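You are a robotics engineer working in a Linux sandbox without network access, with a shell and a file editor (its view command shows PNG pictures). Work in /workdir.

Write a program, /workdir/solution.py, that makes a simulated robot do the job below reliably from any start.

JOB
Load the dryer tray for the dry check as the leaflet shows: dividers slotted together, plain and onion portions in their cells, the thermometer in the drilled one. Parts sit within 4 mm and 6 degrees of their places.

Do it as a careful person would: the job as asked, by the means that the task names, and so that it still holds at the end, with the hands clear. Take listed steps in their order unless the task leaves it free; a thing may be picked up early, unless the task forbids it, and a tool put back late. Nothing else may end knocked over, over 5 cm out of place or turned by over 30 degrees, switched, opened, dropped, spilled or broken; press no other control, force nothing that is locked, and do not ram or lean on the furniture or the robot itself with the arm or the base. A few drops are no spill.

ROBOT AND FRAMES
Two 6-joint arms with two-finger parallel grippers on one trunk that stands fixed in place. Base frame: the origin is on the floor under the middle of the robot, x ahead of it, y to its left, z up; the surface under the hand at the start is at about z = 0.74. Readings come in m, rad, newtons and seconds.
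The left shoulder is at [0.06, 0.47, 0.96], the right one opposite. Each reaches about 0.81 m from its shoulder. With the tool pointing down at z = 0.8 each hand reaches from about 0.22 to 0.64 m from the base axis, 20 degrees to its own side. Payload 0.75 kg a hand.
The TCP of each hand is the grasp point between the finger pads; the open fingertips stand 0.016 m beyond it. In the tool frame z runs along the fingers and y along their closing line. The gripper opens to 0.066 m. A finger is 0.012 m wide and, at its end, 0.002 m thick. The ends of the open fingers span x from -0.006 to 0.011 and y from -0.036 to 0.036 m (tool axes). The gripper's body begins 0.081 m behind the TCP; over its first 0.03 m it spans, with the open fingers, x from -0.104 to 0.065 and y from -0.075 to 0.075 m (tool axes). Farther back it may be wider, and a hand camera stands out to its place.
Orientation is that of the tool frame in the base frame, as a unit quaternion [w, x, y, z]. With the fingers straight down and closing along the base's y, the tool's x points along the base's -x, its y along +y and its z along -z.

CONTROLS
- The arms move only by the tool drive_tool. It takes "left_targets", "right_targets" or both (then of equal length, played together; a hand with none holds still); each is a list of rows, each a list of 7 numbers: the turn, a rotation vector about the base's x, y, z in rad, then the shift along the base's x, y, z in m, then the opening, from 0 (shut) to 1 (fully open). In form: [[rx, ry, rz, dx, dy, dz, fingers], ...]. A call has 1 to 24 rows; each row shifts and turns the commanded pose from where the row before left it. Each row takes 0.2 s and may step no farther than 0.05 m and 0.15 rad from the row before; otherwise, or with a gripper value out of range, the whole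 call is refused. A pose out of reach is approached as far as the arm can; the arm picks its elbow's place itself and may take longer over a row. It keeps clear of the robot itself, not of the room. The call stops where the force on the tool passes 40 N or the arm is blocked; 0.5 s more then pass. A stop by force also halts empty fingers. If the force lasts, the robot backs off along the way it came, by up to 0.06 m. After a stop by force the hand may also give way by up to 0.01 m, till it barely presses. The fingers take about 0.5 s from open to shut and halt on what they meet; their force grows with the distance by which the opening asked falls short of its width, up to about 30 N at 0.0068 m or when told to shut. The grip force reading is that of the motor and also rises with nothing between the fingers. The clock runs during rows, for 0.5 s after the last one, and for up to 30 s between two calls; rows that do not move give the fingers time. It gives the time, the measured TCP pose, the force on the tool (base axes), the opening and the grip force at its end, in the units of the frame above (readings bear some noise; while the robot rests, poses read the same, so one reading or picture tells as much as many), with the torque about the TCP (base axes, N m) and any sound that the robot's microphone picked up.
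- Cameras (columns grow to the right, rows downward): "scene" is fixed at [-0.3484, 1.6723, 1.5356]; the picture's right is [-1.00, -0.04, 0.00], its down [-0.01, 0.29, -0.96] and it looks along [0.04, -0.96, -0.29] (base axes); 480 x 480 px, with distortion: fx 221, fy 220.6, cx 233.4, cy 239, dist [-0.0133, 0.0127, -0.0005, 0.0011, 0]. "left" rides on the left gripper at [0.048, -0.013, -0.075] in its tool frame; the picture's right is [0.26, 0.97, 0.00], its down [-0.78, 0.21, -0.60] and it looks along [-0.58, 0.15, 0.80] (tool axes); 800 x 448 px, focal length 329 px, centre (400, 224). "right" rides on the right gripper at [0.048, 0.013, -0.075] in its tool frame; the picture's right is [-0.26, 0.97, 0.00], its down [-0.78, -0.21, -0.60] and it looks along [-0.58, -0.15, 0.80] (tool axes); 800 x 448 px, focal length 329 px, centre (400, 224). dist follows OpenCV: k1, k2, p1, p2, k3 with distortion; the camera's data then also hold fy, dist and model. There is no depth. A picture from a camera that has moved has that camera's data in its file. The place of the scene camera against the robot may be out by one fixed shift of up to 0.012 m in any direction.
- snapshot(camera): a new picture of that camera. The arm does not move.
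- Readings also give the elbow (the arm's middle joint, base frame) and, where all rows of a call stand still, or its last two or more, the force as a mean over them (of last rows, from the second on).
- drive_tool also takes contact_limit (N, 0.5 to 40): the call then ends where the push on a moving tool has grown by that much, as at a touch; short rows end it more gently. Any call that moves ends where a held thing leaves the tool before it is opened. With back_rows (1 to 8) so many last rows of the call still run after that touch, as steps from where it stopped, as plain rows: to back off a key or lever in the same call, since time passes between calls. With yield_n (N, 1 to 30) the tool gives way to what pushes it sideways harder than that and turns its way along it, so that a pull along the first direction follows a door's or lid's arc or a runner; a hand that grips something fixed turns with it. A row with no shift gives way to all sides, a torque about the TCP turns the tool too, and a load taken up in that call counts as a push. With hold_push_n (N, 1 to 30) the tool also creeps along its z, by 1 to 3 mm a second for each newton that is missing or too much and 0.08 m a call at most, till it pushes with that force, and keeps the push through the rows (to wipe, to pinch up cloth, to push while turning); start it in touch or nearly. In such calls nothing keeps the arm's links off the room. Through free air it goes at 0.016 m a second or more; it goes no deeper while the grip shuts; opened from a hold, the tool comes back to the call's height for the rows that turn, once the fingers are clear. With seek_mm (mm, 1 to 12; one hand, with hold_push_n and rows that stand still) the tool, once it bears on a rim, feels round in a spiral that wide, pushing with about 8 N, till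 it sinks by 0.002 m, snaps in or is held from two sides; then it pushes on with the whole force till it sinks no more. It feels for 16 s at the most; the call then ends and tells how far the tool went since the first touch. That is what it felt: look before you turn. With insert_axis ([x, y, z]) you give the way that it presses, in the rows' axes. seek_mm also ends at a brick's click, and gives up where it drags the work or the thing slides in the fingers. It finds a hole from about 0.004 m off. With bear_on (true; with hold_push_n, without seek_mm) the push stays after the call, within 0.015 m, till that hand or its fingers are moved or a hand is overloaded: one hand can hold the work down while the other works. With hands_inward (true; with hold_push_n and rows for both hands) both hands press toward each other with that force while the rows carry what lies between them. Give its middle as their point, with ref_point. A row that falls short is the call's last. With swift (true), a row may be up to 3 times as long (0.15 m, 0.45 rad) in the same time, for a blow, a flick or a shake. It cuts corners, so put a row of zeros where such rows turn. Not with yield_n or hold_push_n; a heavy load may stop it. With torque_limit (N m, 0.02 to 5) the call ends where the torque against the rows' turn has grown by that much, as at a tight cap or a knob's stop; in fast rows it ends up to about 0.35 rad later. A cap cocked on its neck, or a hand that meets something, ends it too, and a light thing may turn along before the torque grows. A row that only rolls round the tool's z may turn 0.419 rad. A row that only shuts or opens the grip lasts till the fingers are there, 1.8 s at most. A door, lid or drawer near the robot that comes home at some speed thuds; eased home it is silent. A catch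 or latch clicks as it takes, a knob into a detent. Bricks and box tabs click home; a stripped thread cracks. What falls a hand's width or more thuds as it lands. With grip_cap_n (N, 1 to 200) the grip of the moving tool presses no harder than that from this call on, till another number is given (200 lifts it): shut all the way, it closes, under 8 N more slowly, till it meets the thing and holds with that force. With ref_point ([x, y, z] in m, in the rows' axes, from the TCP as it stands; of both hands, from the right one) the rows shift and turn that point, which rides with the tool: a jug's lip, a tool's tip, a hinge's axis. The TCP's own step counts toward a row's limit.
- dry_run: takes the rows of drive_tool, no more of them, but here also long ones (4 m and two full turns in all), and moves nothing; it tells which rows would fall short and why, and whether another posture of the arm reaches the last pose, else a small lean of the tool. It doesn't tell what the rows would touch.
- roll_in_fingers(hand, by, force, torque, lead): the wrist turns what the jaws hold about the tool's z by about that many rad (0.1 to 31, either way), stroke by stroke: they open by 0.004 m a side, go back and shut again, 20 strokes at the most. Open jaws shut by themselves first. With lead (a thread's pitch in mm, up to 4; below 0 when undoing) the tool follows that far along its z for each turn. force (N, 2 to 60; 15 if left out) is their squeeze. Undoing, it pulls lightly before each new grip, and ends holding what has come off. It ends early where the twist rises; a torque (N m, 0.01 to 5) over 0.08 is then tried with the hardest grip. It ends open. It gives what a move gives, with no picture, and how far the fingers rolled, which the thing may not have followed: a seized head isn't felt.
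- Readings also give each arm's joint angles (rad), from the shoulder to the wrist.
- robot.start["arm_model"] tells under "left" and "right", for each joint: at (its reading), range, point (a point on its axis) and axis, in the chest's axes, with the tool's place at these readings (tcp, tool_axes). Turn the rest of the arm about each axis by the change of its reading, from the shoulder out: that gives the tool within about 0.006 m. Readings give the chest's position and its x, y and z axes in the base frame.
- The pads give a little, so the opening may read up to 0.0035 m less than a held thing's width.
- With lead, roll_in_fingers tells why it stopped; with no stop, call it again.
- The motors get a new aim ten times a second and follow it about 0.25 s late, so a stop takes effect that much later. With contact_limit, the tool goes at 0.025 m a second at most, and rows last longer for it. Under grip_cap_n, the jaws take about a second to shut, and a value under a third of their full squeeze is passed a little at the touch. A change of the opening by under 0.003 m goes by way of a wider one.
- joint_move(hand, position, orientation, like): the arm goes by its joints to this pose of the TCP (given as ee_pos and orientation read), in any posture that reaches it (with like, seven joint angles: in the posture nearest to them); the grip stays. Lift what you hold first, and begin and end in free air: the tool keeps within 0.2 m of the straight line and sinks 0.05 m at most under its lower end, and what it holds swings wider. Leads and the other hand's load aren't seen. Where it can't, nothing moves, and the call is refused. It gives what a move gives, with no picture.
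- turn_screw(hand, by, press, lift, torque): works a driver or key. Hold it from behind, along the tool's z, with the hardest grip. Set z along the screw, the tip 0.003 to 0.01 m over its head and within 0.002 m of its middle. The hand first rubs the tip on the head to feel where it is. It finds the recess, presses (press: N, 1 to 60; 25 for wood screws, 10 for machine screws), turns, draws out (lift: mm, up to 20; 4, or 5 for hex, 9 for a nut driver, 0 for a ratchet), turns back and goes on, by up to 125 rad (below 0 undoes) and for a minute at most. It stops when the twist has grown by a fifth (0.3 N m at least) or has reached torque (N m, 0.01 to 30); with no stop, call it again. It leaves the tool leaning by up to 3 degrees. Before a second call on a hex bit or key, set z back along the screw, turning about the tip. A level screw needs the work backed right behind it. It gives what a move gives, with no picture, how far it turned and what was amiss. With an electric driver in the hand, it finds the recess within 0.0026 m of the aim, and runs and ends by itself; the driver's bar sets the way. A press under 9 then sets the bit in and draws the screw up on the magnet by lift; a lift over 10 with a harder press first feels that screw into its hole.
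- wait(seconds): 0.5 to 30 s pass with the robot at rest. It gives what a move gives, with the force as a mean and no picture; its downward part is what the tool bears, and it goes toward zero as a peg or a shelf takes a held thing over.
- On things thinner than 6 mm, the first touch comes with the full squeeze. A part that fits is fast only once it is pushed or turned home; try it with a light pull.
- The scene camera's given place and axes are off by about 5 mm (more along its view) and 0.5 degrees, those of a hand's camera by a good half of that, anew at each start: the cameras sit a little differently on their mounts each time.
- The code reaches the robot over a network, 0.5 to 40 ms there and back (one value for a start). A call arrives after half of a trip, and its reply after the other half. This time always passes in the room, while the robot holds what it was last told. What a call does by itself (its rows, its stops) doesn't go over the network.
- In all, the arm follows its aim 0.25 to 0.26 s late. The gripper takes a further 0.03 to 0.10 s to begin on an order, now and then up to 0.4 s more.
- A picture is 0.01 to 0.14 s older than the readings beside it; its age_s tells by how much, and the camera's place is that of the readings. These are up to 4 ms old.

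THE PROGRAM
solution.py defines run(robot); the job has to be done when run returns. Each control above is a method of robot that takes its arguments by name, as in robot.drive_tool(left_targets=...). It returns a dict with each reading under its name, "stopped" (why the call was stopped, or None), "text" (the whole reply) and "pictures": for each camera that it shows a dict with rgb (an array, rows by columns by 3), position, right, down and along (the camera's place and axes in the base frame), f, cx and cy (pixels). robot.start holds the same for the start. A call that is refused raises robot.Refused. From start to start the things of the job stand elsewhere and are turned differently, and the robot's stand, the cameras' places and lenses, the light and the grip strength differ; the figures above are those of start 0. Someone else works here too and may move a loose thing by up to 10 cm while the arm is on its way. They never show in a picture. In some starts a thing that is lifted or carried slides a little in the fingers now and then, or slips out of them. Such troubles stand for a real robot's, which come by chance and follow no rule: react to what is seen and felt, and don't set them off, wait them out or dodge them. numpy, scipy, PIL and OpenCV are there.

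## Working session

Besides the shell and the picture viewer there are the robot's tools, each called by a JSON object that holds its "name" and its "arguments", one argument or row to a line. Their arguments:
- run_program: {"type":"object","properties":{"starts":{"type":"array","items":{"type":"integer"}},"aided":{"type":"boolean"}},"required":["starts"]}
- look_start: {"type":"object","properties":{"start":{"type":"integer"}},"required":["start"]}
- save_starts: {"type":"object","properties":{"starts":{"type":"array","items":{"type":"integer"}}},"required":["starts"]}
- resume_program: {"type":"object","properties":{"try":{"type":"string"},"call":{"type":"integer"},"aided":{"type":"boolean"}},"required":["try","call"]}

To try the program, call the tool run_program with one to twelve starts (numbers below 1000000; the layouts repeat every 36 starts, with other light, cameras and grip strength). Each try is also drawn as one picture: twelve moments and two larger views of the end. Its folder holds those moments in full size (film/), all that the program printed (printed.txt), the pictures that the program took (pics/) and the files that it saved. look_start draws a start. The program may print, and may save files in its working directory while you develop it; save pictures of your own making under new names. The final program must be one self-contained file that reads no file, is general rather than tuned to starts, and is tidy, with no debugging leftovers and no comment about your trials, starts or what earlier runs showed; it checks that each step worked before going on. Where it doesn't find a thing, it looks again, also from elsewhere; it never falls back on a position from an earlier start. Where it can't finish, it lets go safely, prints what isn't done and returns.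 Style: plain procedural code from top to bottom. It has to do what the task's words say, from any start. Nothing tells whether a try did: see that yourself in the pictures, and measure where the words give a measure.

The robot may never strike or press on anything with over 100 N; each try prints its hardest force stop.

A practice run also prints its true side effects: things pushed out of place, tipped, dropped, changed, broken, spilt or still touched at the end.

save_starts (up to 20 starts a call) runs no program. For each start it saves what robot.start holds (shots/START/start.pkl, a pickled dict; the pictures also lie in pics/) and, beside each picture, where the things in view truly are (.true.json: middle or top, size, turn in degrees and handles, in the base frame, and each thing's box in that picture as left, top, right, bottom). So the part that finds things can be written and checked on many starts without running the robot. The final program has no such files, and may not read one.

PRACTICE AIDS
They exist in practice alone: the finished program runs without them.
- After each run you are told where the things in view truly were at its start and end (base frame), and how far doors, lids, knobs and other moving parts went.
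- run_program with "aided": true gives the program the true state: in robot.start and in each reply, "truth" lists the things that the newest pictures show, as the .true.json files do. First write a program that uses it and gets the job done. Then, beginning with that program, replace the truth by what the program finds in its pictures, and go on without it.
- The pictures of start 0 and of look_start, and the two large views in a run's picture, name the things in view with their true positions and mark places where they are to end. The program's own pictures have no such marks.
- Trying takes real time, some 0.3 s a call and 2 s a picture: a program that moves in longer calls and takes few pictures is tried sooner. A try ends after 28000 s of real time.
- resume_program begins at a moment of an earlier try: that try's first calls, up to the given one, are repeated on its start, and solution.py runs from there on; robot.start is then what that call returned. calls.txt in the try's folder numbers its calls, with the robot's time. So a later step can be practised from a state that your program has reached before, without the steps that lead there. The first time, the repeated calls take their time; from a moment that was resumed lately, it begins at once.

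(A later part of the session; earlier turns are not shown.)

```bash
cd /workdir && cat src/f_plan.py src/t_seat.py src/t_job.py src/z_dev.py
```

```text
# ------------------------------------------------------------------ choosing grips and viewpoints

FINGERTIP, PINCH = 0.016, 0.010
HOVER, CLOSE, ENTRY = 0.062, 0.04, 0.022
CARRY_HEIGHT, MEETING_HEIGHT, LONGEST_TURN = 0.835, 0.99, 2.8
OPENINGS = {"portion": FULL_OPENING, "cross": 0.02, "long": 0.02, "tray": 0.02, "stem": 0.018, "dial": 0.046, "side": 0}
SEATED, LET_SINK, SLANTED_GRIP = 0.0293, 0.0065, about(1, np.pi - 0.52) @ shift(z=0.008 - FINGERTIP)
TWO_HANDED = ("long", "tray")
BODY_POINTS = np.array(list(itertools.product(np.linspace(-0.104, 0.065, 9), np.linspace(-0.075, 0.075, 7),
                                              (-0.081, -0.111))))
HAND_POINTS = np.vstack([BODY_POINTS, BODY_POINTS * (0.7, 0.9, 2)])


def finger_points(width):
    return np.array([(x * (0.007 + 0.2 * depth) + 0.001, side * (width / 2 + out * (0.002 + 0.41 * depth)),
                      FINGERTIP - depth) for depth in (0, 0.005, 0.01, 0.016, 0.024, 0.035, 0.05)
                     for x in (-1, -0.33, 0.33, 1) for side in (-1, 1) for out in (0, 1)])


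def hand_boxes(tool, width):
    """A gripper's fingers, body and wrist, as boxes with their poses."""
    return [(tool, block(0.05, width + 0.05, 0.07, x=0.005, z=-0.046)),
            (tool, block(0.169, 0.15, 0.03, x=-0.0195, z=-0.096)), (tool, block(0.14, 0.13, 0.15, x=0.01, z=-0.186))]


def boxes_of(things):
    return [(thing.pose, solid) for thing in things if thing.hand is None for solid in thing.kind.solids]


def room_boxes(w, left_out=None):
    """The table, what stands behind the board, and the things, as boxes with their poses."""
    return ([(np.eye(4), block(4, 4, 0.2, z=TABLE_TOP - 0.1))] + surroundings(w)
            + boxes_of(thing for thing in w.things if thing is not left_out))


def obstacles(boxes):
    """Boxes as their inverse poses and half sizes."""
    return (np.array([inverse(pose @ shift(*corners.mean(axis=0))) for pose, corners in boxes]),
            np.array([(corners[1] - corners[0]) / 2 for _, corners in boxes]))


def clearance(around, points):
    """The least distance from the points to the obstacles; below zero they are inside."""
    poses, halves = around
    beyond = np.abs(points @ poses[:, :3, :3].transpose(0, 2, 1) + poses[:, None, :3, 3]) - halves[:, None]
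    return (np.linalg.norm(np.maximum(beyond, 0), axis=2) + np.minimum(beyond.max(axis=2), 0)).min()


def crowding(around, tool, width):
    """A cost for the gripper's coming too near to anything at this pose."""
    return (max(0, 0.004 - clearance(around, place_of(tool, finger_points(width)))) * 1500
            + max(0, 0.012 - clearance(around, place_of(tool, BODY_POINTS))) * 2000)


def drawn_back(tools, height):
    """Tool poses drawn back from a grip till they are this much higher, with the grip well in the camera's view."""
    tools, aside = tools.copy(), 0.014
    depths = (height - aside * tools[..., 2:3, 0]) / tools[..., 2:3, 2]
    tools[..., :3, 3] += aside * tools[..., :3, 0] + depths * tools[..., :3, 2]
    return tools


def lifted(pose, height=CARRY_HEIGHT):
    return shift(z=height - pose[2, 3]) @ pose


def pinches(spots):
    """Grips across a thing's y at spots (x, y, lowest point of the fingers, cost) and at any lean:
    the tool's poses in the thing's frame, and their costs."""
    tools, costs = [], []
    for (x, y, z, cost), flip, lean in itertools.product(spots, (0, np.pi), np.radians(np.arange(-35, 51, 5))):
        height = z + (FINGERTIP - PINCH) * np.cos(lean) + 0.007 * abs(np.sin(lean))
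        tools.append(flat(x, y, height, flip) @ about(1, np.pi - lean) @ shift(z=-PINCH))
        costs.append(cost)
    return np.array(tools), np.array(costs)


def round_grips(spots, angles):
    """Grips across the thermometer's axis at spots (z, depth in the fingers, cost), from all sides and at these angles
    (degrees, cost) to that axis: the tool's poses in its frame, and their costs."""
    choices = list(itertools.product(spots, angles, np.radians(np.arange(0, 360, 15))))
    return (np.array([flat(0, 0, z, spin) @ about(1, np.radians(angle)) @ shift(z=depth - FINGERTIP)
                      for (z, depth, _), (angle, _), spin in choices]),
            np.array([spot[2] + angle[1] for spot, angle, _ in choices]))


def pokes(x, y):
    """Shut fingers with their tips at a spot beside a thing, from all sides and at any lean:
    the tool's poses in its frame, and their costs."""
    choices = list(itertools.product((-0.004, -0.001, 0.002), np.radians(np.arange(0, 360, 15)),
                                     np.radians(np.arange(0, 51, 5))))
    return (np.array([flat(x, y, z + 0.007 * np.sin(lean), heading) @ about(1, np.pi - lean) @ shift(z=-FINGERTIP)
                      for z, heading, lean in choices]), np.array([300 * (z + 0.004) for z, _, _ in choices]))


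def both_ways(offsets):
    return sorted({sign * offset for offset in offsets for sign in (-1, 1)})


GRIPS = {
    "portion": pinches([(x, 0, z, 5000 * x**2 + 200 * (z + 0.006)) for x in both_ways((0, 0.008, 0.016, 0.026, 0.033, 0.039))
                        for z in (-0.006, -0.001)]),
    "cross": pinches([(x, 0, z, 1200 * x**2 + 450 * (z + 0.004)) for x in both_ways((0.017, 0.023, 0.03, 0.04, 0.05, 0.06))
                      for z in (-0.004, 0.0015)]),
    "long": pinches([(x, 0, -0.004, 10 * abs(abs(x) - 0.19)) for x in both_ways((0.11, 0.19, 0.215))]),
    "tray": pinches([(x, -0.098, 0.001, 10 * abs(abs(x) - 0.2)) for x in both_ways((0.1, 0.2, 0.22))]),
    "stem": round_grips([(-0.027, 0.007, 0), (-0.022, 0.004, 1), (-0.018, 0.003, 2)],
                        [(angle, (angle / 80) ** 4) for angle in range(-100, 101, 10)]),
    "dial": round_grips([(0, 0.008, 0), (0, 0.003, 1)], [(angle, 0) for angle in range(0, 360, 10)]),
}


def plan_grip(thing, part, start, goal, arm, around, limit, choices=None):
    """The cheapest grip with which an arm takes a thing by this part from the start to the goal: its cost and pose."""
    tools, costs = choices or GRIPS[part]
    for pose in (start, goal):
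        heights = (pose @ tools)[:, 2, :3]
        leans = np.arctan2(-heights[:, 0], -heights[:, 2])
        costs = np.where(np.abs(leans - 0.13) < 0.92, costs + 2 * (leans - 0.1) ** 2 + 10 * heights[:, 1] ** 2, np.inf)
    tools, costs = tools[costs < limit], costs[costs < limit]
    way = [nudged(start, share * step_between(start, goal)) for share in np.linspace(0, 1, 7)]
    way = [start, *(way if part in ("tray", "side") else map(lifted, way)), goal]
    q = joints_for(arm, np.array([drawn_back(start @ tools, HOVER), *(pose @ tools for pose in way),
                                  drawn_back(goal @ tools, HOVER)]))
    margins = np.minimum(q - JOINT_LOW, JOINT_HIGH - q).min(axis=(0, 2))
    usable = (margins > 0) & (np.abs(np.diff(q, axis=0)).max(axis=(0, 2)) < 1.2)
    if part in TWO_HANDED:
        usable &= (tools[:, :3, 3] @ start[1, :3]) * arm.side > 0
    costs = costs + 20 * np.maximum(0.12 - margins, 0) + 5 * np.maximum(STRETCHED_ELBOW - 0.07 - q[..., 2].min(axis=0), 0)
    costs, best = np.where(usable, costs, np.inf), None
    for i in np.argsort(costs)[:150]:
        if costs[i] >= limit:
            break
        cost = costs[i] + sum(crowding(around, pose @ tools[i], OPENINGS[part])
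                              for pose in ([start] if part == "tray" else [start, goal]))
        if part in ("stem", "side"):
            cost += 2 * crowding(obstacles([(np.eye(4), thing.kind.solids[0])]), tools[i], OPENINGS[part])
        if cost < limit:
            limit, best = cost, (cost, tools[i])
    return best


def new_plan(thing, part, grips, end, cost):
    """How to move a thing: the part to hold it by, the tools' poses in its frame by hand, its end pose and the cost."""
    return SimpleNamespace(thing=thing, part=part, grips=grips, end=end, cost=cost)


def plan_move(w, thing, start, goal=None, limit=25.0):
    """The cheapest plan to move a thing or, without a goal, to lift it. Dividers and portions may end
    either way round, and a portion may be gripped a little rolled, which reaches farther."""
    around, best = obstacles(room_boxes(w, thing)), None
    rolls = (0, -0.11, 0.11, -0.2, 0.2) if thing.name == "portion" else [0]
    parts = ("stem", "dial") if thing.name == "thermometer" else [thing.name]
    holders, flips = [HANDS] if thing.name in TWO_HANDED else list(zip(HANDS)), (0, np.pi)
    if goal is None or thing.name == "thermometer":
        flips = [0]
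    elif thing.name in TWO_HANDED or np.linalg.norm(goal[:3, 3] - start[:3, 3]) < 0.02 and abs(goal[:3, 0] @ start[:3, 0]) > 0.8:
        flips = [np.pi * (goal[:3, 0] @ start[:3, 0] < 0)]
    for roll, part, flip, hands in itertools.product(rolls, parts, flips, holders):
        choices = about(0, roll) @ GRIPS[part][0], GRIPS[part][1] + 200 * roll**2
        end = start if goal is None else goal @ about(2, flip)
        grips = [plan_grip(thing, part, start, end, w.arms[hand], around, limit, choices) for hand in hands]
        if all(grips) and np.linalg.norm(step_between(start, end)[3:]) < LONGEST_TURN:
            limit = max(cost for cost, _ in grips)
            best = new_plan(thing, part, {hand: tool for hand, (_, tool) in zip(hands, grips)}, end, limit)
    return best


def body_points(thing, pose):
    """Points in the lower half of a thing at this pose."""
    return place_of(pose, list(itertools.product(np.linspace(-0.5, 0.5, 9), (-0.5, 0, 0.5), (-0.5, 0))) * thing.kind.size)


def plan_push(w, thing):
    """The cheapest push beside one end of a portion that turns it about its other end till it can be gripped.
    A push toward the robot costs more, as the portion may catch on the board's edge."""
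    start, best, limit = flat(*thing.pose[:3, 3], yaw_of(thing.pose)), None, 80.0
    around, hand = obstacles(room_boxes(w, thing)), "left" if thing.pose[1, 3] > w.tray.pose[1, 3] else "right"
    room = min(clearance(around, body_points(thing, start)), 0.002) - 0.002
    for x, y, out in itertools.product((-1, 1), (-1, 1), (0.04, 0.049)):
        choices = pokes(0.035 * x, out * y)
        for angle in (0.35, 0.6, 0.85, 1.1):
            end = start @ shift(-0.04 * x) @ about(2, -x * y * angle) @ shift(0.04 * x)
            if clearance(around, body_points(thing, end)) < room:
                break
            stroke = place_of(end, (0.035 * x, (out - 0.007) * y, 0)) - place_of(start, (0.035 * x, out * y, 0))
            push = plan_grip(thing, "side", start, shift(*stroke) @ start, w.arms[hand], around, 45, choices)
            cost = push and push[0] + 1000 * (out - 0.04) + 15 * (stroke[0] < 0)
            grip = push and plan_move(w, thing, resting(w, thing.name, *end[:2, 3], yaw_of(end)), None, (limit - cost) / 2)
            if grip:
                limit = cost + 2 * grip.cost
                best = new_plan(thing, "side", {hand: inverse(thing.pose) @ start @ push[1]}, end, limit)
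                best.stroke = stroke
    return best


def plan_offer(w, thing, start):
    """The left hand's best grip on the stem of the thermometer where it lies."""
    best = plan_grip(thing, "stem", start, start, w.arms["left"], obstacles(room_boxes(w, thing)), 25)
    return best and new_plan(thing, "stem", {"left": best[1]}, start, best[0])


def plan_entry(w, thing, portion):
    """The right hand's grip on the dial for standing the thermometer in a portion. It slants, to see the stem."""
    for heading in np.radians([10, 25, -5, 40, -20]):
        goal = flat(*place_of(portion.pose, (0, 0, SEATED + LET_SINK)), heading)
        tool = goal @ SLANTED_GRIP
        if joint_margin(w.arms["right"], np.array([tool, drawn_back(tool, HOVER)])).min() > 0.05:
            return new_plan(thing, "dial", {"right": SLANTED_GRIP}, goal, 0)
    raise Trouble("the hole is out of reach")


def meeting_cost(left, right):
    """A cost for the hand that holds the stem and the one that takes the dial coming too near to each other."""
    others = place_of(right, np.vstack([finger_points(2 * DIAL_RADIUS), finger_points(OPENINGS["dial"])]))
    fingers = np.linalg.norm(place_of(left, finger_points(2 * STEM_RADIUS))[:, None] - others, axis=2).min()
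    bodies = min(clearance(obstacles(hand_boxes(a, OPENINGS["dial"])), place_of(b, HAND_POINTS))
                 for a, b in ((left, right), (right, left)))
    return 600 * max(0, 0.008 - fingers) + 500 * max(0, 0.045 - bodies) if bodies > 0.02 else np.inf


def posture_costs(arm, tools):
    """Costs for holding these poses in the air: for joints near their limits, a twisted wrist or a low hand."""
    margins = np.minimum(joint_margin(arm, tools), joint_margin(arm, tools @ shift(z=-HOVER)))
    twist = ((joints_for(arm, tools)[:, 3:] - (0, 1.3, 0)) ** 2).sum(axis=1)
    lowest = (HAND_POINTS @ tools[:, 2, :3].T).min(axis=0) + tools[:, 2, 3]
    costs = 20 * np.maximum(0.25 - margins, 0) + 0.3 * twist + tools[:, 2, 2]
    return np.where((margins > 0.03) & (lowest > TABLE_TOP + 0.11), costs, np.inf)


def plan_meeting(w, stem_grip, dial_grip):
    """Poses in which the left hand holds out the thermometer by its stem and the right one takes its dial."""
    spins = np.array([about(2, spin) for spin in np.radians(np.arange(0, 360, 15))])
    nearness = [meeting_cost(stem_grip, spin @ dial_grip) for spin in spins]
    nearness, limit, best = np.array([np.roll(nearness, i) for i in range(len(spins))]), np.inf, None
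    for heading, tilt in itertools.product(np.radians(np.arange(-150, -29, 15)), np.radians(np.arange(45, 136, 15))):
        poses = flat(w.tray.pose[0, 3] - 0.18, 0, MEETING_HEIGHT, heading) @ about(1, tilt) @ spins
        costs = (nearness + posture_costs(w.arms["left"], poses @ stem_grip)[:, None]
                 + posture_costs(w.arms["right"], poses @ dial_grip))
        if costs.min() < limit:
            left, right = np.unravel_index(costs.argmin(), costs.shape)
            limit, best = costs.min(), (poses[left] @ stem_grip, poses[right] @ dial_grip)
    if best is None:
        raise Trouble("the hands cannot meet")
    note(w, "meeting", limit, meeting_cost(*best))
    return best


def viewpoint(w, arm, target, heading, tilt, distance, others=()):
    """A free pose from which an arm's camera sees the target past the fingertips, as nearly as can be along
    this heading, tilt from the vertical and distance. Other boxes may be in the way. Returns its cost, too."""
    sight = arm.mount[:3, :3] @ unit(np.array([0, -0.38, 1]))
    changes = np.array(list(itertools.product(np.radians(np.arange(-180, 180, 15)),
                                              np.radians(np.arange(-50, 21, 10)), (0, 0.04, 0.08, 0.14))))
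    tools = np.array([flat(*target, heading + swing) @ about(1, np.pi + 0.26 - tilt - lean)
                      @ shift(*-(arm.mount[:3, 3] + (distance + farther) * sight)) for swing, lean, farther in changes])
    costs = np.abs(changes) @ (1, 1.3, 8) + 4 * np.maximum(STRETCHED_ELBOW - joints_for(arm, tools)[:, 2], 0)
    costs = np.where(joint_margin(arm, tools) > 0.03, costs, np.inf)
    around = obstacles(room_boxes(w) + list(others))
    for i in np.argsort(costs)[:np.isfinite(costs).sum()]:
        if clearance(around, place_of(tools[i], np.vstack([finger_points(FULL_OPENING), HAND_POINTS]))) > 0.025:
            return costs[i], tools[i]
    return np.inf, None




def _run(robot):
    global JUST_OVER,STROKE_PACE
    w = SimpleNamespace(robot=robot, arms={hand: new_arm(hand, robot.start) for hand in HANDS}, things=[], home=None,
                        subject=None, surveys=0, returns=0, troubled=False, finished=False)
    get_bearings(w)
    S5=(0.016, 0.012, 0.008, 0.004, 0)
    OPT=[(0.0024,0.0012),(0.0017,0.0012),(0.0031,0.0012),(0.0024,0.0006)]
    k=int(robot.start['left_ee_pos'][0]*1e4);done=0;last=None
    for _ in range(36):
        try:
            checkpoint(w)
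            if w.troubled: recover(w);continue
            drilled=the(w,'drilled');thing=the(w,'thermometer')
            if not lies_at(drilled,w.tray.pose@STEPS['drilled'][0],0.012): advance(w,'drilled');continue
            if tray_astray(w) and not done: return_tray(w);continue
            if see_standing(w,drilled,thing):
                tl=[x['tilt'] for _,_,r in robot.log[-14:] for x in r.get('truth') or [] if 'button' in x['name']][-1:]
                dr=[x['centre'] for _,_,r in robot.log[-14:] for x in r.get('truth') or [] if 'drilled' in x['name']][-1:]
                print(robot.n,'RESULT',last,tl,'est %.1f'%np.degrees(np.arccos(thing.pose[2,2])),'dir',mm(thing.pose[:3,2]*.0573)[:-5],'off',mm(thing.pose[:3,3]-drilled.pose[:3,3]),'drilled',dr,file=robot.out,flush=True)
                done+=1
                if done>=13: break
                if thing.pose[2,2]>np.cos(MOST_LEAN) and done%4==0: last='seat';seat_again(w,drilled,thing);continue
                k+=1;last=k%4;JUST_OVER,STROKE_PACE=OPT[last];set_upright(w,thing,drilled)
            else: stand_thermometer(w)
        except (Trouble, robot.Refused) as trouble:
            note(w, "TROUBLE", str(trouble));w.troubled=True
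    withdraw(w)
def run(robot):
    robot=Spy(robot)
    try: _run(robot)
    except Exception: _tb.print_exc()
    finally: robot.save()
RESUME=None
_run=run
def run(robot):
    robot=Spy(robot)
    try: _run(robot)
    except Exception: _tb.print_exc()
    finally: robot.save()
# ---- dev harness
import pickle as _pickle, time as _time, traceback as _tb
class Spy:
    def __init__(s,robot):
        s._r=robot; s.start=robot.start; s.Refused=robot.Refused; s.log=[('start',{},robot.start)]; s.t0=_time.time(); s.truth=robot.start.get('truth'); s.n=0; s.marks=0; s.last=robot.start; s.out=open('notes.txt','w')
    def __getattr__(s,name):
        f=getattr(s._r,name)
        def g(**kw):
            r=f(**kw); s.n+=1
            if 'left_ee_pos' in r: s.last=r
            if r.get('truth'): s.truth=r['truth']
            s.log.append((name,kw,{k:v for k,v in r.items() if k!='pictures'})); return r
        return g
    def save(s):
        _pickle.dump(s.log,open('log.pkl','wb')); print('calls',s.n,'pictures',sum(l[0]=='snapshot' for l in s.log),'real s',round(_time.time()-s.t0),'cpu',round(_time.process_time()))
np.set_printoptions(precision=1,suppress=True,linewidth=200)
def mm(step): return ' '.join('%.1f'%v for v in np.r_[step[:3]*1000,np.degrees(step[3:])])
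_NAMES={'long':'long','cross':'cross','portion':'portion','tray':'dryer tray','thermometer':'button thermom'}
def true_of(w,thing):
    T=[x for x in (w.robot.truth or []) if _NAMES[thing.name] in x['name']]
    x=min(T,key=lambda x:np.linalg.norm(np.array(x['centre'])-where(w,thing)[:3,3]),default=None)
    return x if x and np.linalg.norm(np.array(x['centre'])-where(w,thing)[:3,3])<0.11 else None
def desc(p):
    if p is None: return 'none'
    return ' '.join('%s lean%d off%d yaw%d'%(h,round(np.degrees(np.arcsin(np.clip(-g[2,0],-1,1)))),place_of(g,(0,0,.01))[0]*1000,np.degrees(yaw_of(p.end@g@about(1,np.pi)))) for h,g in p.grips.items())+' cost %.1f from %s'%(p.cost,mm(p.thing.pose[:3,3]))
def checkpoint(w):
    r,m=w.robot,getattr(w,'measured',None);w.robot=w.measured=None
    _pickle.dump(w,open('cp_%d.pkl'%r.n,'wb'));w.robot,w.measured=r,m
    print(r.n,'checkpoint',file=r.out,flush=True)
def resume(robot,path):
    w=_pickle.load(open(path,'rb'));w.robot=robot;robot.n=int(path.split('cp_')[1][:-4])
    for t in w.things: t.kind=KINDS[t.name]
    return w
def keep(w,tag,data):
    r,m=w.robot,getattr(w,'measured',None);w.robot=w.measured=None
    _pickle.dump((w,data),open('k_%d_%s.pkl'%(r.n,tag),'wb'));w.robot,w.measured=r,m
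def mark_thermo(w,view,P,name):
    cam=camera_in(view);pts,_,vis=thermometer_outline(cam[:3,3],P[None,:3,3],P[None,:3,2]);px=pixels_of(view.arm,cam,pts[0][vis[0]])[0]
    im=np.ascontiguousarray(view.rgb[:,:,::-1])
    for p in np.clip(px,-999,1999): cv2.circle(im,tuple(np.round(p*16).astype(int)),14,(0,0,255),-1,cv2.LINE_AA,4)
    im=np.ascontiguousarray(im[::-1,::-1]);cv2.putText(im,name[1:7],(5,20),0,0.7,(255,255,255),2);cv2.imwrite(name,im)
def note(w,what,thing=None,v=None,*more):
    R=w.robot;t=''
    if R is None or not hasattr(R,'out'): return
    if what=='plan': print(R.n,'== plan',thing,desc(v),'gap %.3f wanted %.3f'%more,file=R.out,flush=True);return
    if what=='inspect':
        keep(w,'inspect',(w.tray,[SimpleNamespace(**{**v.__dict__,'colours':None}) for v in thing],R.truth));print(R.n,'inspect tray-home',mm(step_between(w.home,w.tray.pose)),'%.2f'%w.tray.seen,file=R.out)
        tr=true_of(w,w.tray)
        for t in w.things:
            if t.in_tray and t.sort in STEPS:
                b=inverse(w.tray.pose)@t.pose;g=min(STEPS[t.sort],key=lambda g:np.linalg.norm(g[:3,3]-b[:3,3]));x=true_of(w,t);s=''
                if x and tr and np.linalg.norm(np.array(x['centre'])-t.pose[:3,3])<.02: s='true '+mm((inverse(flat(*tr['centre'],np.radians(tr['yaw'])))@flat(*x['centre'],0))[:3,3]-g[:3,3])
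                print('  ',t.sort,mm(g[:2,3]),'off',mm(b[:3,3]-g[:3,3]),'y%.1f'%((np.degrees(yaw_of(b)-yaw_of(g))+90)%180-90),'%.2f/%.2f'%(t.seen,t.ends_seen),'ok' if lies_at(t,w.tray.pose@g) else 'BAD',s,file=R.out,flush=True)
        return
    if what=='spot':
        keep(w,'spot',(w.tray,[SimpleNamespace(**{**x.__dict__,'colours':None}) for x in thing],R.truth));tr=[x for x in R.truth or [] if 'button' in x['name']]
        print(R.n,'spot',mm(v),'->',mm(more[0][:3,3]),'tilt %.0f'%np.degrees(np.arccos(more[0][2,2])),' '.join('%.2f/%.2f'%r[:2] for r in w.results),*[(x['centre'],x['tilt']) for x in tr],file=R.out,flush=True)
        for j,x in enumerate(thing): mark_thermo(w,x,more[0],f'm{R.n:04d}_{j}.jpg')
        return
    if getattr(thing,'name','')=='thermometer' and what=='placed': print(R.n,'placed thermo',mm(v),file=R.out,flush=True);return
    if getattr(thing,'name','')=='thermometer' and what in('before','held','placed','found'):
        vs=[f.view for f in w.measured];keep(w,what,(thing,[SimpleNamespace(**{**x.__dict__,'colours':None}) for x in vs],R.truth));P=where(w,thing)
        for j,x in enumerate(vs): mark_thermo(w,x,P,f'm{R.n:04d}_{j}.jpg')
        print(R.n,what,'thermo','' if v is None else mm(v),'seen %.2f'%thing.seen,'at',mm(P[:3,3]),'tilt %.1f'%np.degrees(np.arccos(P[2,2])),*[(x['centre'],x['tilt']) for x in R.truth or [] if 'button' in x['name']],file=R.out,flush=True);return
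    if not hasattr(thing,'name'): print(R.n,what,thing if thing is not None else '',v if v is not None else '',*more,file=R.out,flush=True);return
    if what in('before','held','placed','slid to','found'):
        if what!='found' or len(w.measured)<60: keep(w,what.split()[0],(thing,[SimpleNamespace(**{**v.__dict__,'colours':None}) for v in {id(f.view):f.view for f in w.measured}.values()],R.truth))
        ims={}
        for f in w.measured:
            im=ims.setdefault(id(f.view),np.ascontiguousarray(f.view.rgb[:,:,::-1]))
            for a,b,c in zip(f.pixels,f.normals*(f.gaps/f.scale)[:,None],f.clear): cv2.line(im,tuple(np.round(a*16).astype(int)),tuple(np.round((a+b*3*c)*16).astype(int)),(0,255,255) if c else (0,0,255),1,cv2.LINE_AA,4)
        for j,im in enumerate(list(ims.values())[:3]):
            im=np.ascontiguousarray(im[::-1,::-1]);cv2.putText(im,f'{R.n} {what} {thing.name}',(5,20),0,0.7,(255,255,255),2);cv2.imwrite(f'm{R.n:04d}_{j}.jpg',im)
        t='seen %.2f/%.2f n%d'%(thing.seen,thing.ends_seen,thing.shown)
        if thing.name=='portion' and what in('before','found'): t+=' %s %.2f %.2f q%.0f'%(thing.sort,*getattr(thing,'features',(0,0)),thing.sighting)
        x,tr=true_of(w,thing),true_of(w,w.tray)
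        if x and tr:
            a=inverse(flat(*tr['centre'],np.radians(tr['yaw'])))@flat(*x['centre'],np.radians(x['yaw']));b=inverse(w.tray.pose)@where(w,thing)
            if thing is w.tray: a=flat(*tr['centre'],np.radians(tr['yaw']));b=thing.pose
            t+=" | true %.0f %.0f %.0f y%.0f t%s est-true %s y%.1f"%(*a[:3,3]*1000,np.degrees(yaw_of(a)),x['tilt'],mm(b[:3,3]-a[:3,3]),(np.degrees(yaw_of(b)-yaw_of(a))+90)%180-90)
    if what in('shut',): t='w '+' '.join('%.1f'%(a.width*1000) for a in w.arms.values())
    print(R.n,what,thing.name,'' if v is None else mm(v),t,*['%.2f'%x for x in more],file=R.out,flush=True)
```

```bash
cd /workdir && ls runs | tail -50 | tr '\n' ' '; echo; grep -h RESULT runs/039*/notes.txt | head -60
```

```text
031_start42 031_start51 031_start54 031_start55 031_start57 032_start58 032_start59 032_start60 032_start61 032_start62 032_start64 032_start65 032_start66 032_start67 032_start68 032_start69 032_start87 033_start67 034_start67 035_start67 036_start69 036_start87 037_start58 037_start64 037_start69 038_start55 038_start57 038_start58 038_start59 038_start61 038_start65 038_start66 038_start69 039_start58 039_start59 039_start61 039_start65 039_start66 039_start69 040_start14 040_start42 040_start58 040_start59 040_start61 040_start65 041_start14 041_start42 041_start58 041_start59 041_start65 
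143 RESULT 4 [10] est 8.9 dir -2.1 8.7 56.6 aim -0.3 2.0 57.3 drilled [[0.481, -0.124, 0.762]] 483.0 -125.8 762.0
176 RESULT 0 [10] est 10.4 dir 1.1 -10.3 56.4 aim 0.0 -0.1 57.3 drilled [[0.48, -0.127, 0.762]] 482.1 -128.8 762.0
208 RESULT 1 [10] est 8.4 dir 0.5 8.3 56.7 aim -0.5 2.8 57.2 drilled [[0.479, -0.129, 0.762]] 480.7 -131.1 762.0
241 RESULT 2 [7] est 5.8 dir -1.5 5.6 57.0 aim -0.5 2.8 57.2 drilled [[0.478, -0.13, 0.762]] 480.0 -131.5 762.0
271 RESULT 3 [10] est 8.4 dir -1.0 8.4 56.7 aim -0.5 2.8 57.2 drilled [[0.477, -0.128, 0.762]] 478.8 -130.1 762.1
305 RESULT 4 [10] est 11.0 dir -1.9 10.8 56.2 aim -0.3 2.0 57.3 drilled [[0.475, -0.133, 0.762]] 477.2 -134.5 762.1
337 RESULT 0 [10] est 10.6 dir 3.5 -10.0 56.3 aim -0.0 0.1 57.3 drilled [[0.475, -0.133, 0.762]] 477.0 -135.3 762.1
367 RESULT 1 [5] est 3.5 dir 0.5 3.4 57.2 aim -0.5 2.8 57.2 drilled [[0.472, -0.136, 0.762]] 474.2 -138.1 762.1
413 RESULT 2 [10] est 9.1 dir -8.5 -3.3 56.6 aim -0.5 2.8 57.2 drilled [[0.479, -0.126, 0.762]] 480.7 -128.2 762.4
444 RESULT 3 [10] est 9.9 dir -0.5 -9.9 56.4 aim 0.5 -2.8 57.2 drilled [[0.48, -0.129, 0.762]] 481.6 -130.8 762.4
118 RESULT 3 [4] est 4.5 dir 0.9 -4.4 57.1 aim 0.5 -2.8 57.2 drilled [[0.53, -0.229, 0.762]] 530.7 -234.9 762.0
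156 RESULT 4 [9] est 9.9 dir 2.7 9.4 56.5 aim -0.3 2.0 57.3 drilled [[0.53, -0.231, 0.762]] 531.2 -236.5 762.0
186 RESULT 0 [4] est 3.0 dir -2.3 -1.9 57.2 aim -0.0 0.1 57.3 drilled [[0.53, -0.232, 0.762]] 530.8 -238.5 762.0
216 RESULT 1 [5] est 6.0 dir -1.8 5.7 57.0 aim -0.5 2.8 57.2 drilled [[0.53, -0.232, 0.762]] 530.2 -238.1 762.1
246 RESULT 2 [9] est 10.5 dir -5.7 8.8 56.3 aim -0.5 2.8 57.2 drilled [[0.528, -0.228, 0.762]] 528.4 -234.0 762.1
280 RESULT 3 [9] est 9.2 dir 6.1 6.9 56.6 aim -0.5 2.8 57.2 drilled [[0.525, -0.226, 0.762]] 525.5 -232.1 762.1
311 RESULT 4 [10] est 9.4 dir 6.0 -7.2 56.5 aim 0.3 -2.0 57.3 drilled [[0.525, -0.225, 0.762]] 525.6 -231.5 762.1
339 RESULT 0 [6] est 6.2 dir 5.6 2.5 57.0 aim 0.0 -0.1 57.3 drilled [[0.524, -0.227, 0.762]] 524.7 -233.0 762.1
369 RESULT 1 [4] est 3.4 dir 1.5 -3.1 57.2 aim 0.5 -2.8 57.2 drilled [[0.524, -0.231, 0.762]] 524.4 -237.6 762.1
401 RESULT 2 [6] est 7.2 dir 0.1 7.1 56.9 aim -0.5 2.8 57.2 drilled [[0.525, -0.23, 0.762]] 525.1 -236.1 762.1
112 RESULT 2 [10] est 10.2 dir 6.0 -8.2 56.4 aim -0.5 2.8 57.2 drilled [[0.481, -0.222, 0.762]] 484.5 -219.4 762.0
141 RESULT 3 [10] est 8.9 dir -1.0 -8.8 56.6 aim 0.5 -2.8 57.2 drilled [[0.479, -0.228, 0.762]] 482.1 -225.2 762.0
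172 RESULT 4 [1] est 2.4 dir -1.2 2.0 57.3 aim -0.3 2.0 57.3 drilled [[0.479, -0.228, 0.762]] 482.4 -225.1 762.0
202 RESULT 0 [3] est 4.0 dir -2.0 -3.5 57.2 aim -0.0 0.1 57.3 drilled [[0.478, -0.23, 0.762]] 481.4 -227.6 762.0
232 RESULT 1 [10] est 10.2 dir -2.3 9.8 56.4 aim -0.5 2.8 57.2 drilled [[0.478, -0.232, 0.762]] 481.2 -228.9 762.0
265 RESULT 2 [10] est 9.1 dir -2.7 8.7 56.6 aim -0.5 2.8 57.2 drilled [[0.478, -0.234, 0.762]] 480.9 -230.7 762.1
296 RESULT 3 [4] est 4.7 dir -0.4 4.7 57.1 aim -0.5 2.8 57.2 drilled [[0.475, -0.235, 0.762]] 478.7 -232.2 762.1
328 RESULT 4 [5] est 4.8 dir 1.5 4.5 57.1 aim -0.3 2.0 57.3 drilled [[0.472, -0.232, 0.762]] 475.2 -229.7 762.1
359 RESULT 0 [10] est 8.8 dir 8.8 -0.6 56.6 aim -0.0 0.1 57.3 drilled [[0.469, -0.233, 0.762]] 471.9 -230.9 762.1
405 RESULT 1 [10] est 9.9 dir -8.1 5.7 56.4 aim -0.5 2.8 57.2 drilled [[0.478, -0.227, 0.762]] 481.4 -224.0 762.3
118 RESULT 2 [10] est 9.3 dir 3.8 -8.4 56.5 aim 0.5 -2.8 57.2 drilled [[0.53, -0.128, 0.762]] 522.8 -121.7 762.0
148 RESULT 3 [10] est 10.4 dir -2.5 10.1 56.4 aim -0.5 2.8 57.2 drilled [[0.527, -0.129, 0.762]] 520.0 -122.5 762.0
178 RESULT 4 [10] est 9.3 dir 4.8 -8.0 56.5 aim -0.3 2.0 57.3 drilled [[0.525, -0.129, 0.762]] 517.2 -122.5 762.0
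207 RESULT 0 [7] est 6.2 dir 6.1 -1.2 57.0 aim -0.0 0.1 57.3 drilled [[0.524, -0.129, 0.762]] 516.4 -123.3 762.0
239 RESULT 1 [11] est 11.2 dir -0.9 11.1 56.2 aim -0.5 2.8 57.2 drilled [[0.524, -0.128, 0.762]] 516.7 -121.8 762.1
269 RESULT 2 [3] est 4.0 dir 0.8 4.0 57.2 aim -0.5 2.8 57.2 drilled [[0.523, -0.129, 0.762]] 515.8 -123.4 762.1
299 RESULT 3 [5] est 6.5 dir 1.9 6.2 56.9 aim -0.5 2.8 57.2 drilled [[0.52, -0.126, 0.762]] 512.7 -120.6 762.1
329 RESULT 4 [6] est 6.8 dir 0.8 -6.8 56.9 aim 0.3 -2.0 57.3 drilled [[0.517, -0.128, 0.762]] 509.8 -122.5 762.1
377 RESULT 0 [11] est 11.2 dir -8.9 6.7 56.2 aim -0.0 0.1 57.3 drilled [[0.532, -0.129, 0.762]] 524.4 -123.1 762.3
407 RESULT 1 [11] est 11.9 dir -1.4 11.7 56.1 aim -0.5 2.8 57.2 drilled [[0.532, -0.129, 0.762]] 524.5 -123.1 762.3
134 RESULT 3 [9] est 8.3 dir 0.6 -8.3 56.7 aim 0.5 -2.8 57.2 drilled [[0.482, -0.18, 0.762]] 477.9 -181.8 762.0
165 RESULT 4 [1] est 0.9 dir -0.8 0.2 57.3 aim -0.3 2.0 57.3 drilled [[0.481, -0.179, 0.762]] 477.6 -180.4 762.0
195 RESULT 0 [4] est 5.6 dir -0.7 5.5 57.0 aim -0.0 0.1 57.3 drilled [[0.481, -0.179, 0.762]] 477.5 -181.0 762.0
227 RESULT 1 [4] est 4.5 dir -4.5 0.6 57.1 aim -0.5 2.8 57.2 drilled [[0.481, -0.179, 0.762]] 477.2 -180.8 762.0
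257 RESULT 2 [9] est 7.7 dir 7.7 0.6 56.8 aim -0.5 2.8 57.2 drilled [[0.48, -0.178, 0.762]] 476.5 -180.0 762.0
291 RESULT 3 [10] est 9.0 dir -1.7 8.8 56.6 aim -0.5 2.8 57.2 drilled [[0.479, -0.178, 0.762]] 475.4 -179.7 762.1
321 RESULT 4 [3] est 3.9 dir -0.8 3.8 57.2 aim -0.3 2.0 57.3 drilled [[0.477, -0.178, 0.762]] 473.2 -179.5 762.1
351 RESULT 0 [3] est 3.0 dir -3.0 -0.1 57.2 aim -0.0 0.1 57.3 drilled [[0.476, -0.179, 0.762]] 472.3 -180.7 762.1
382 RESULT 1 [10] est 9.3 dir -2.6 8.9 56.5 aim -0.5 2.8 57.2 drilled [[0.473, -0.182, 0.762]] 469.2 -183.4 762.1
411 RESULT 2 [5] est 5.5 dir -2.1 5.1 57.0 aim -0.5 2.8 57.2 drilled [[0.472, -0.182, 0.762]] 468.2 -183.2 762.1
119 RESULT 0 [6] est 5.6 dir -2.3 5.0 57.0 aim 0.0 -0.1 57.3 drilled [[0.532, -0.228, 0.762]] 531.2 -224.3 762.0
150 RESULT 1 [4] est 4.5 dir -3.4 3.0 57.1 aim -0.5 2.8 57.2 drilled [[0.532, -0.228, 0.762]] 530.7 -224.8 762.0
180 RESULT 2 [5] est 5.3 dir -1.7 5.0 57.1 aim -0.5 2.8 57.2 drilled [[0.531, -0.228, 0.762]] 530.1 -224.7 762.0
211 RESULT 3 [4] est 2.9 dir -0.5 -2.8 57.2 aim -0.5 2.8 57.2 drilled [[0.531, -0.222, 0.762]] 529.2 -218.7 762.0
240 RESULT 4 [3] est 4.9 dir -2.9 -3.9 57.1 aim 0.3 -2.0 57.3 drilled [[0.53, -0.226, 0.762]] 528.2 -222.8 762.1
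270 RESULT 0 [9] est 9.2 dir 8.9 2.1 56.6 aim 0.0 -0.1 57.3 drilled [[0.527, -0.229, 0.762]] 525.7 -225.6 762.1
299 RESULT 1 [9] est 7.9 dir -2.5 7.5 56.8 aim -0.5 2.8 57.2 drilled [[0.525, -0.228, 0.762]] 523.3 -224.6 762.1
333 RESULT 2 [10] est 11.2 dir -1.0 11.1 56.2 aim -0.5 2.8 57.2 drilled [[0.526, -0.226, 0.762]] 524.7 -223.0 762.1
363 RESULT 3 [9] est 9.8 dir -1.5 -9.6 56.5 aim 0.5 -2.8 57.2 drilled [[0.524, -0.23, 0.762]] 522.3 -226.6 762.1
394 RESULT 4 [6] est 8.6 dir -5.4 6.7 56.7 aim -0.3 2.0 57.3 drilled [[0.525, -0.23, 0.762]] 523.2 -226.9 762.1
```

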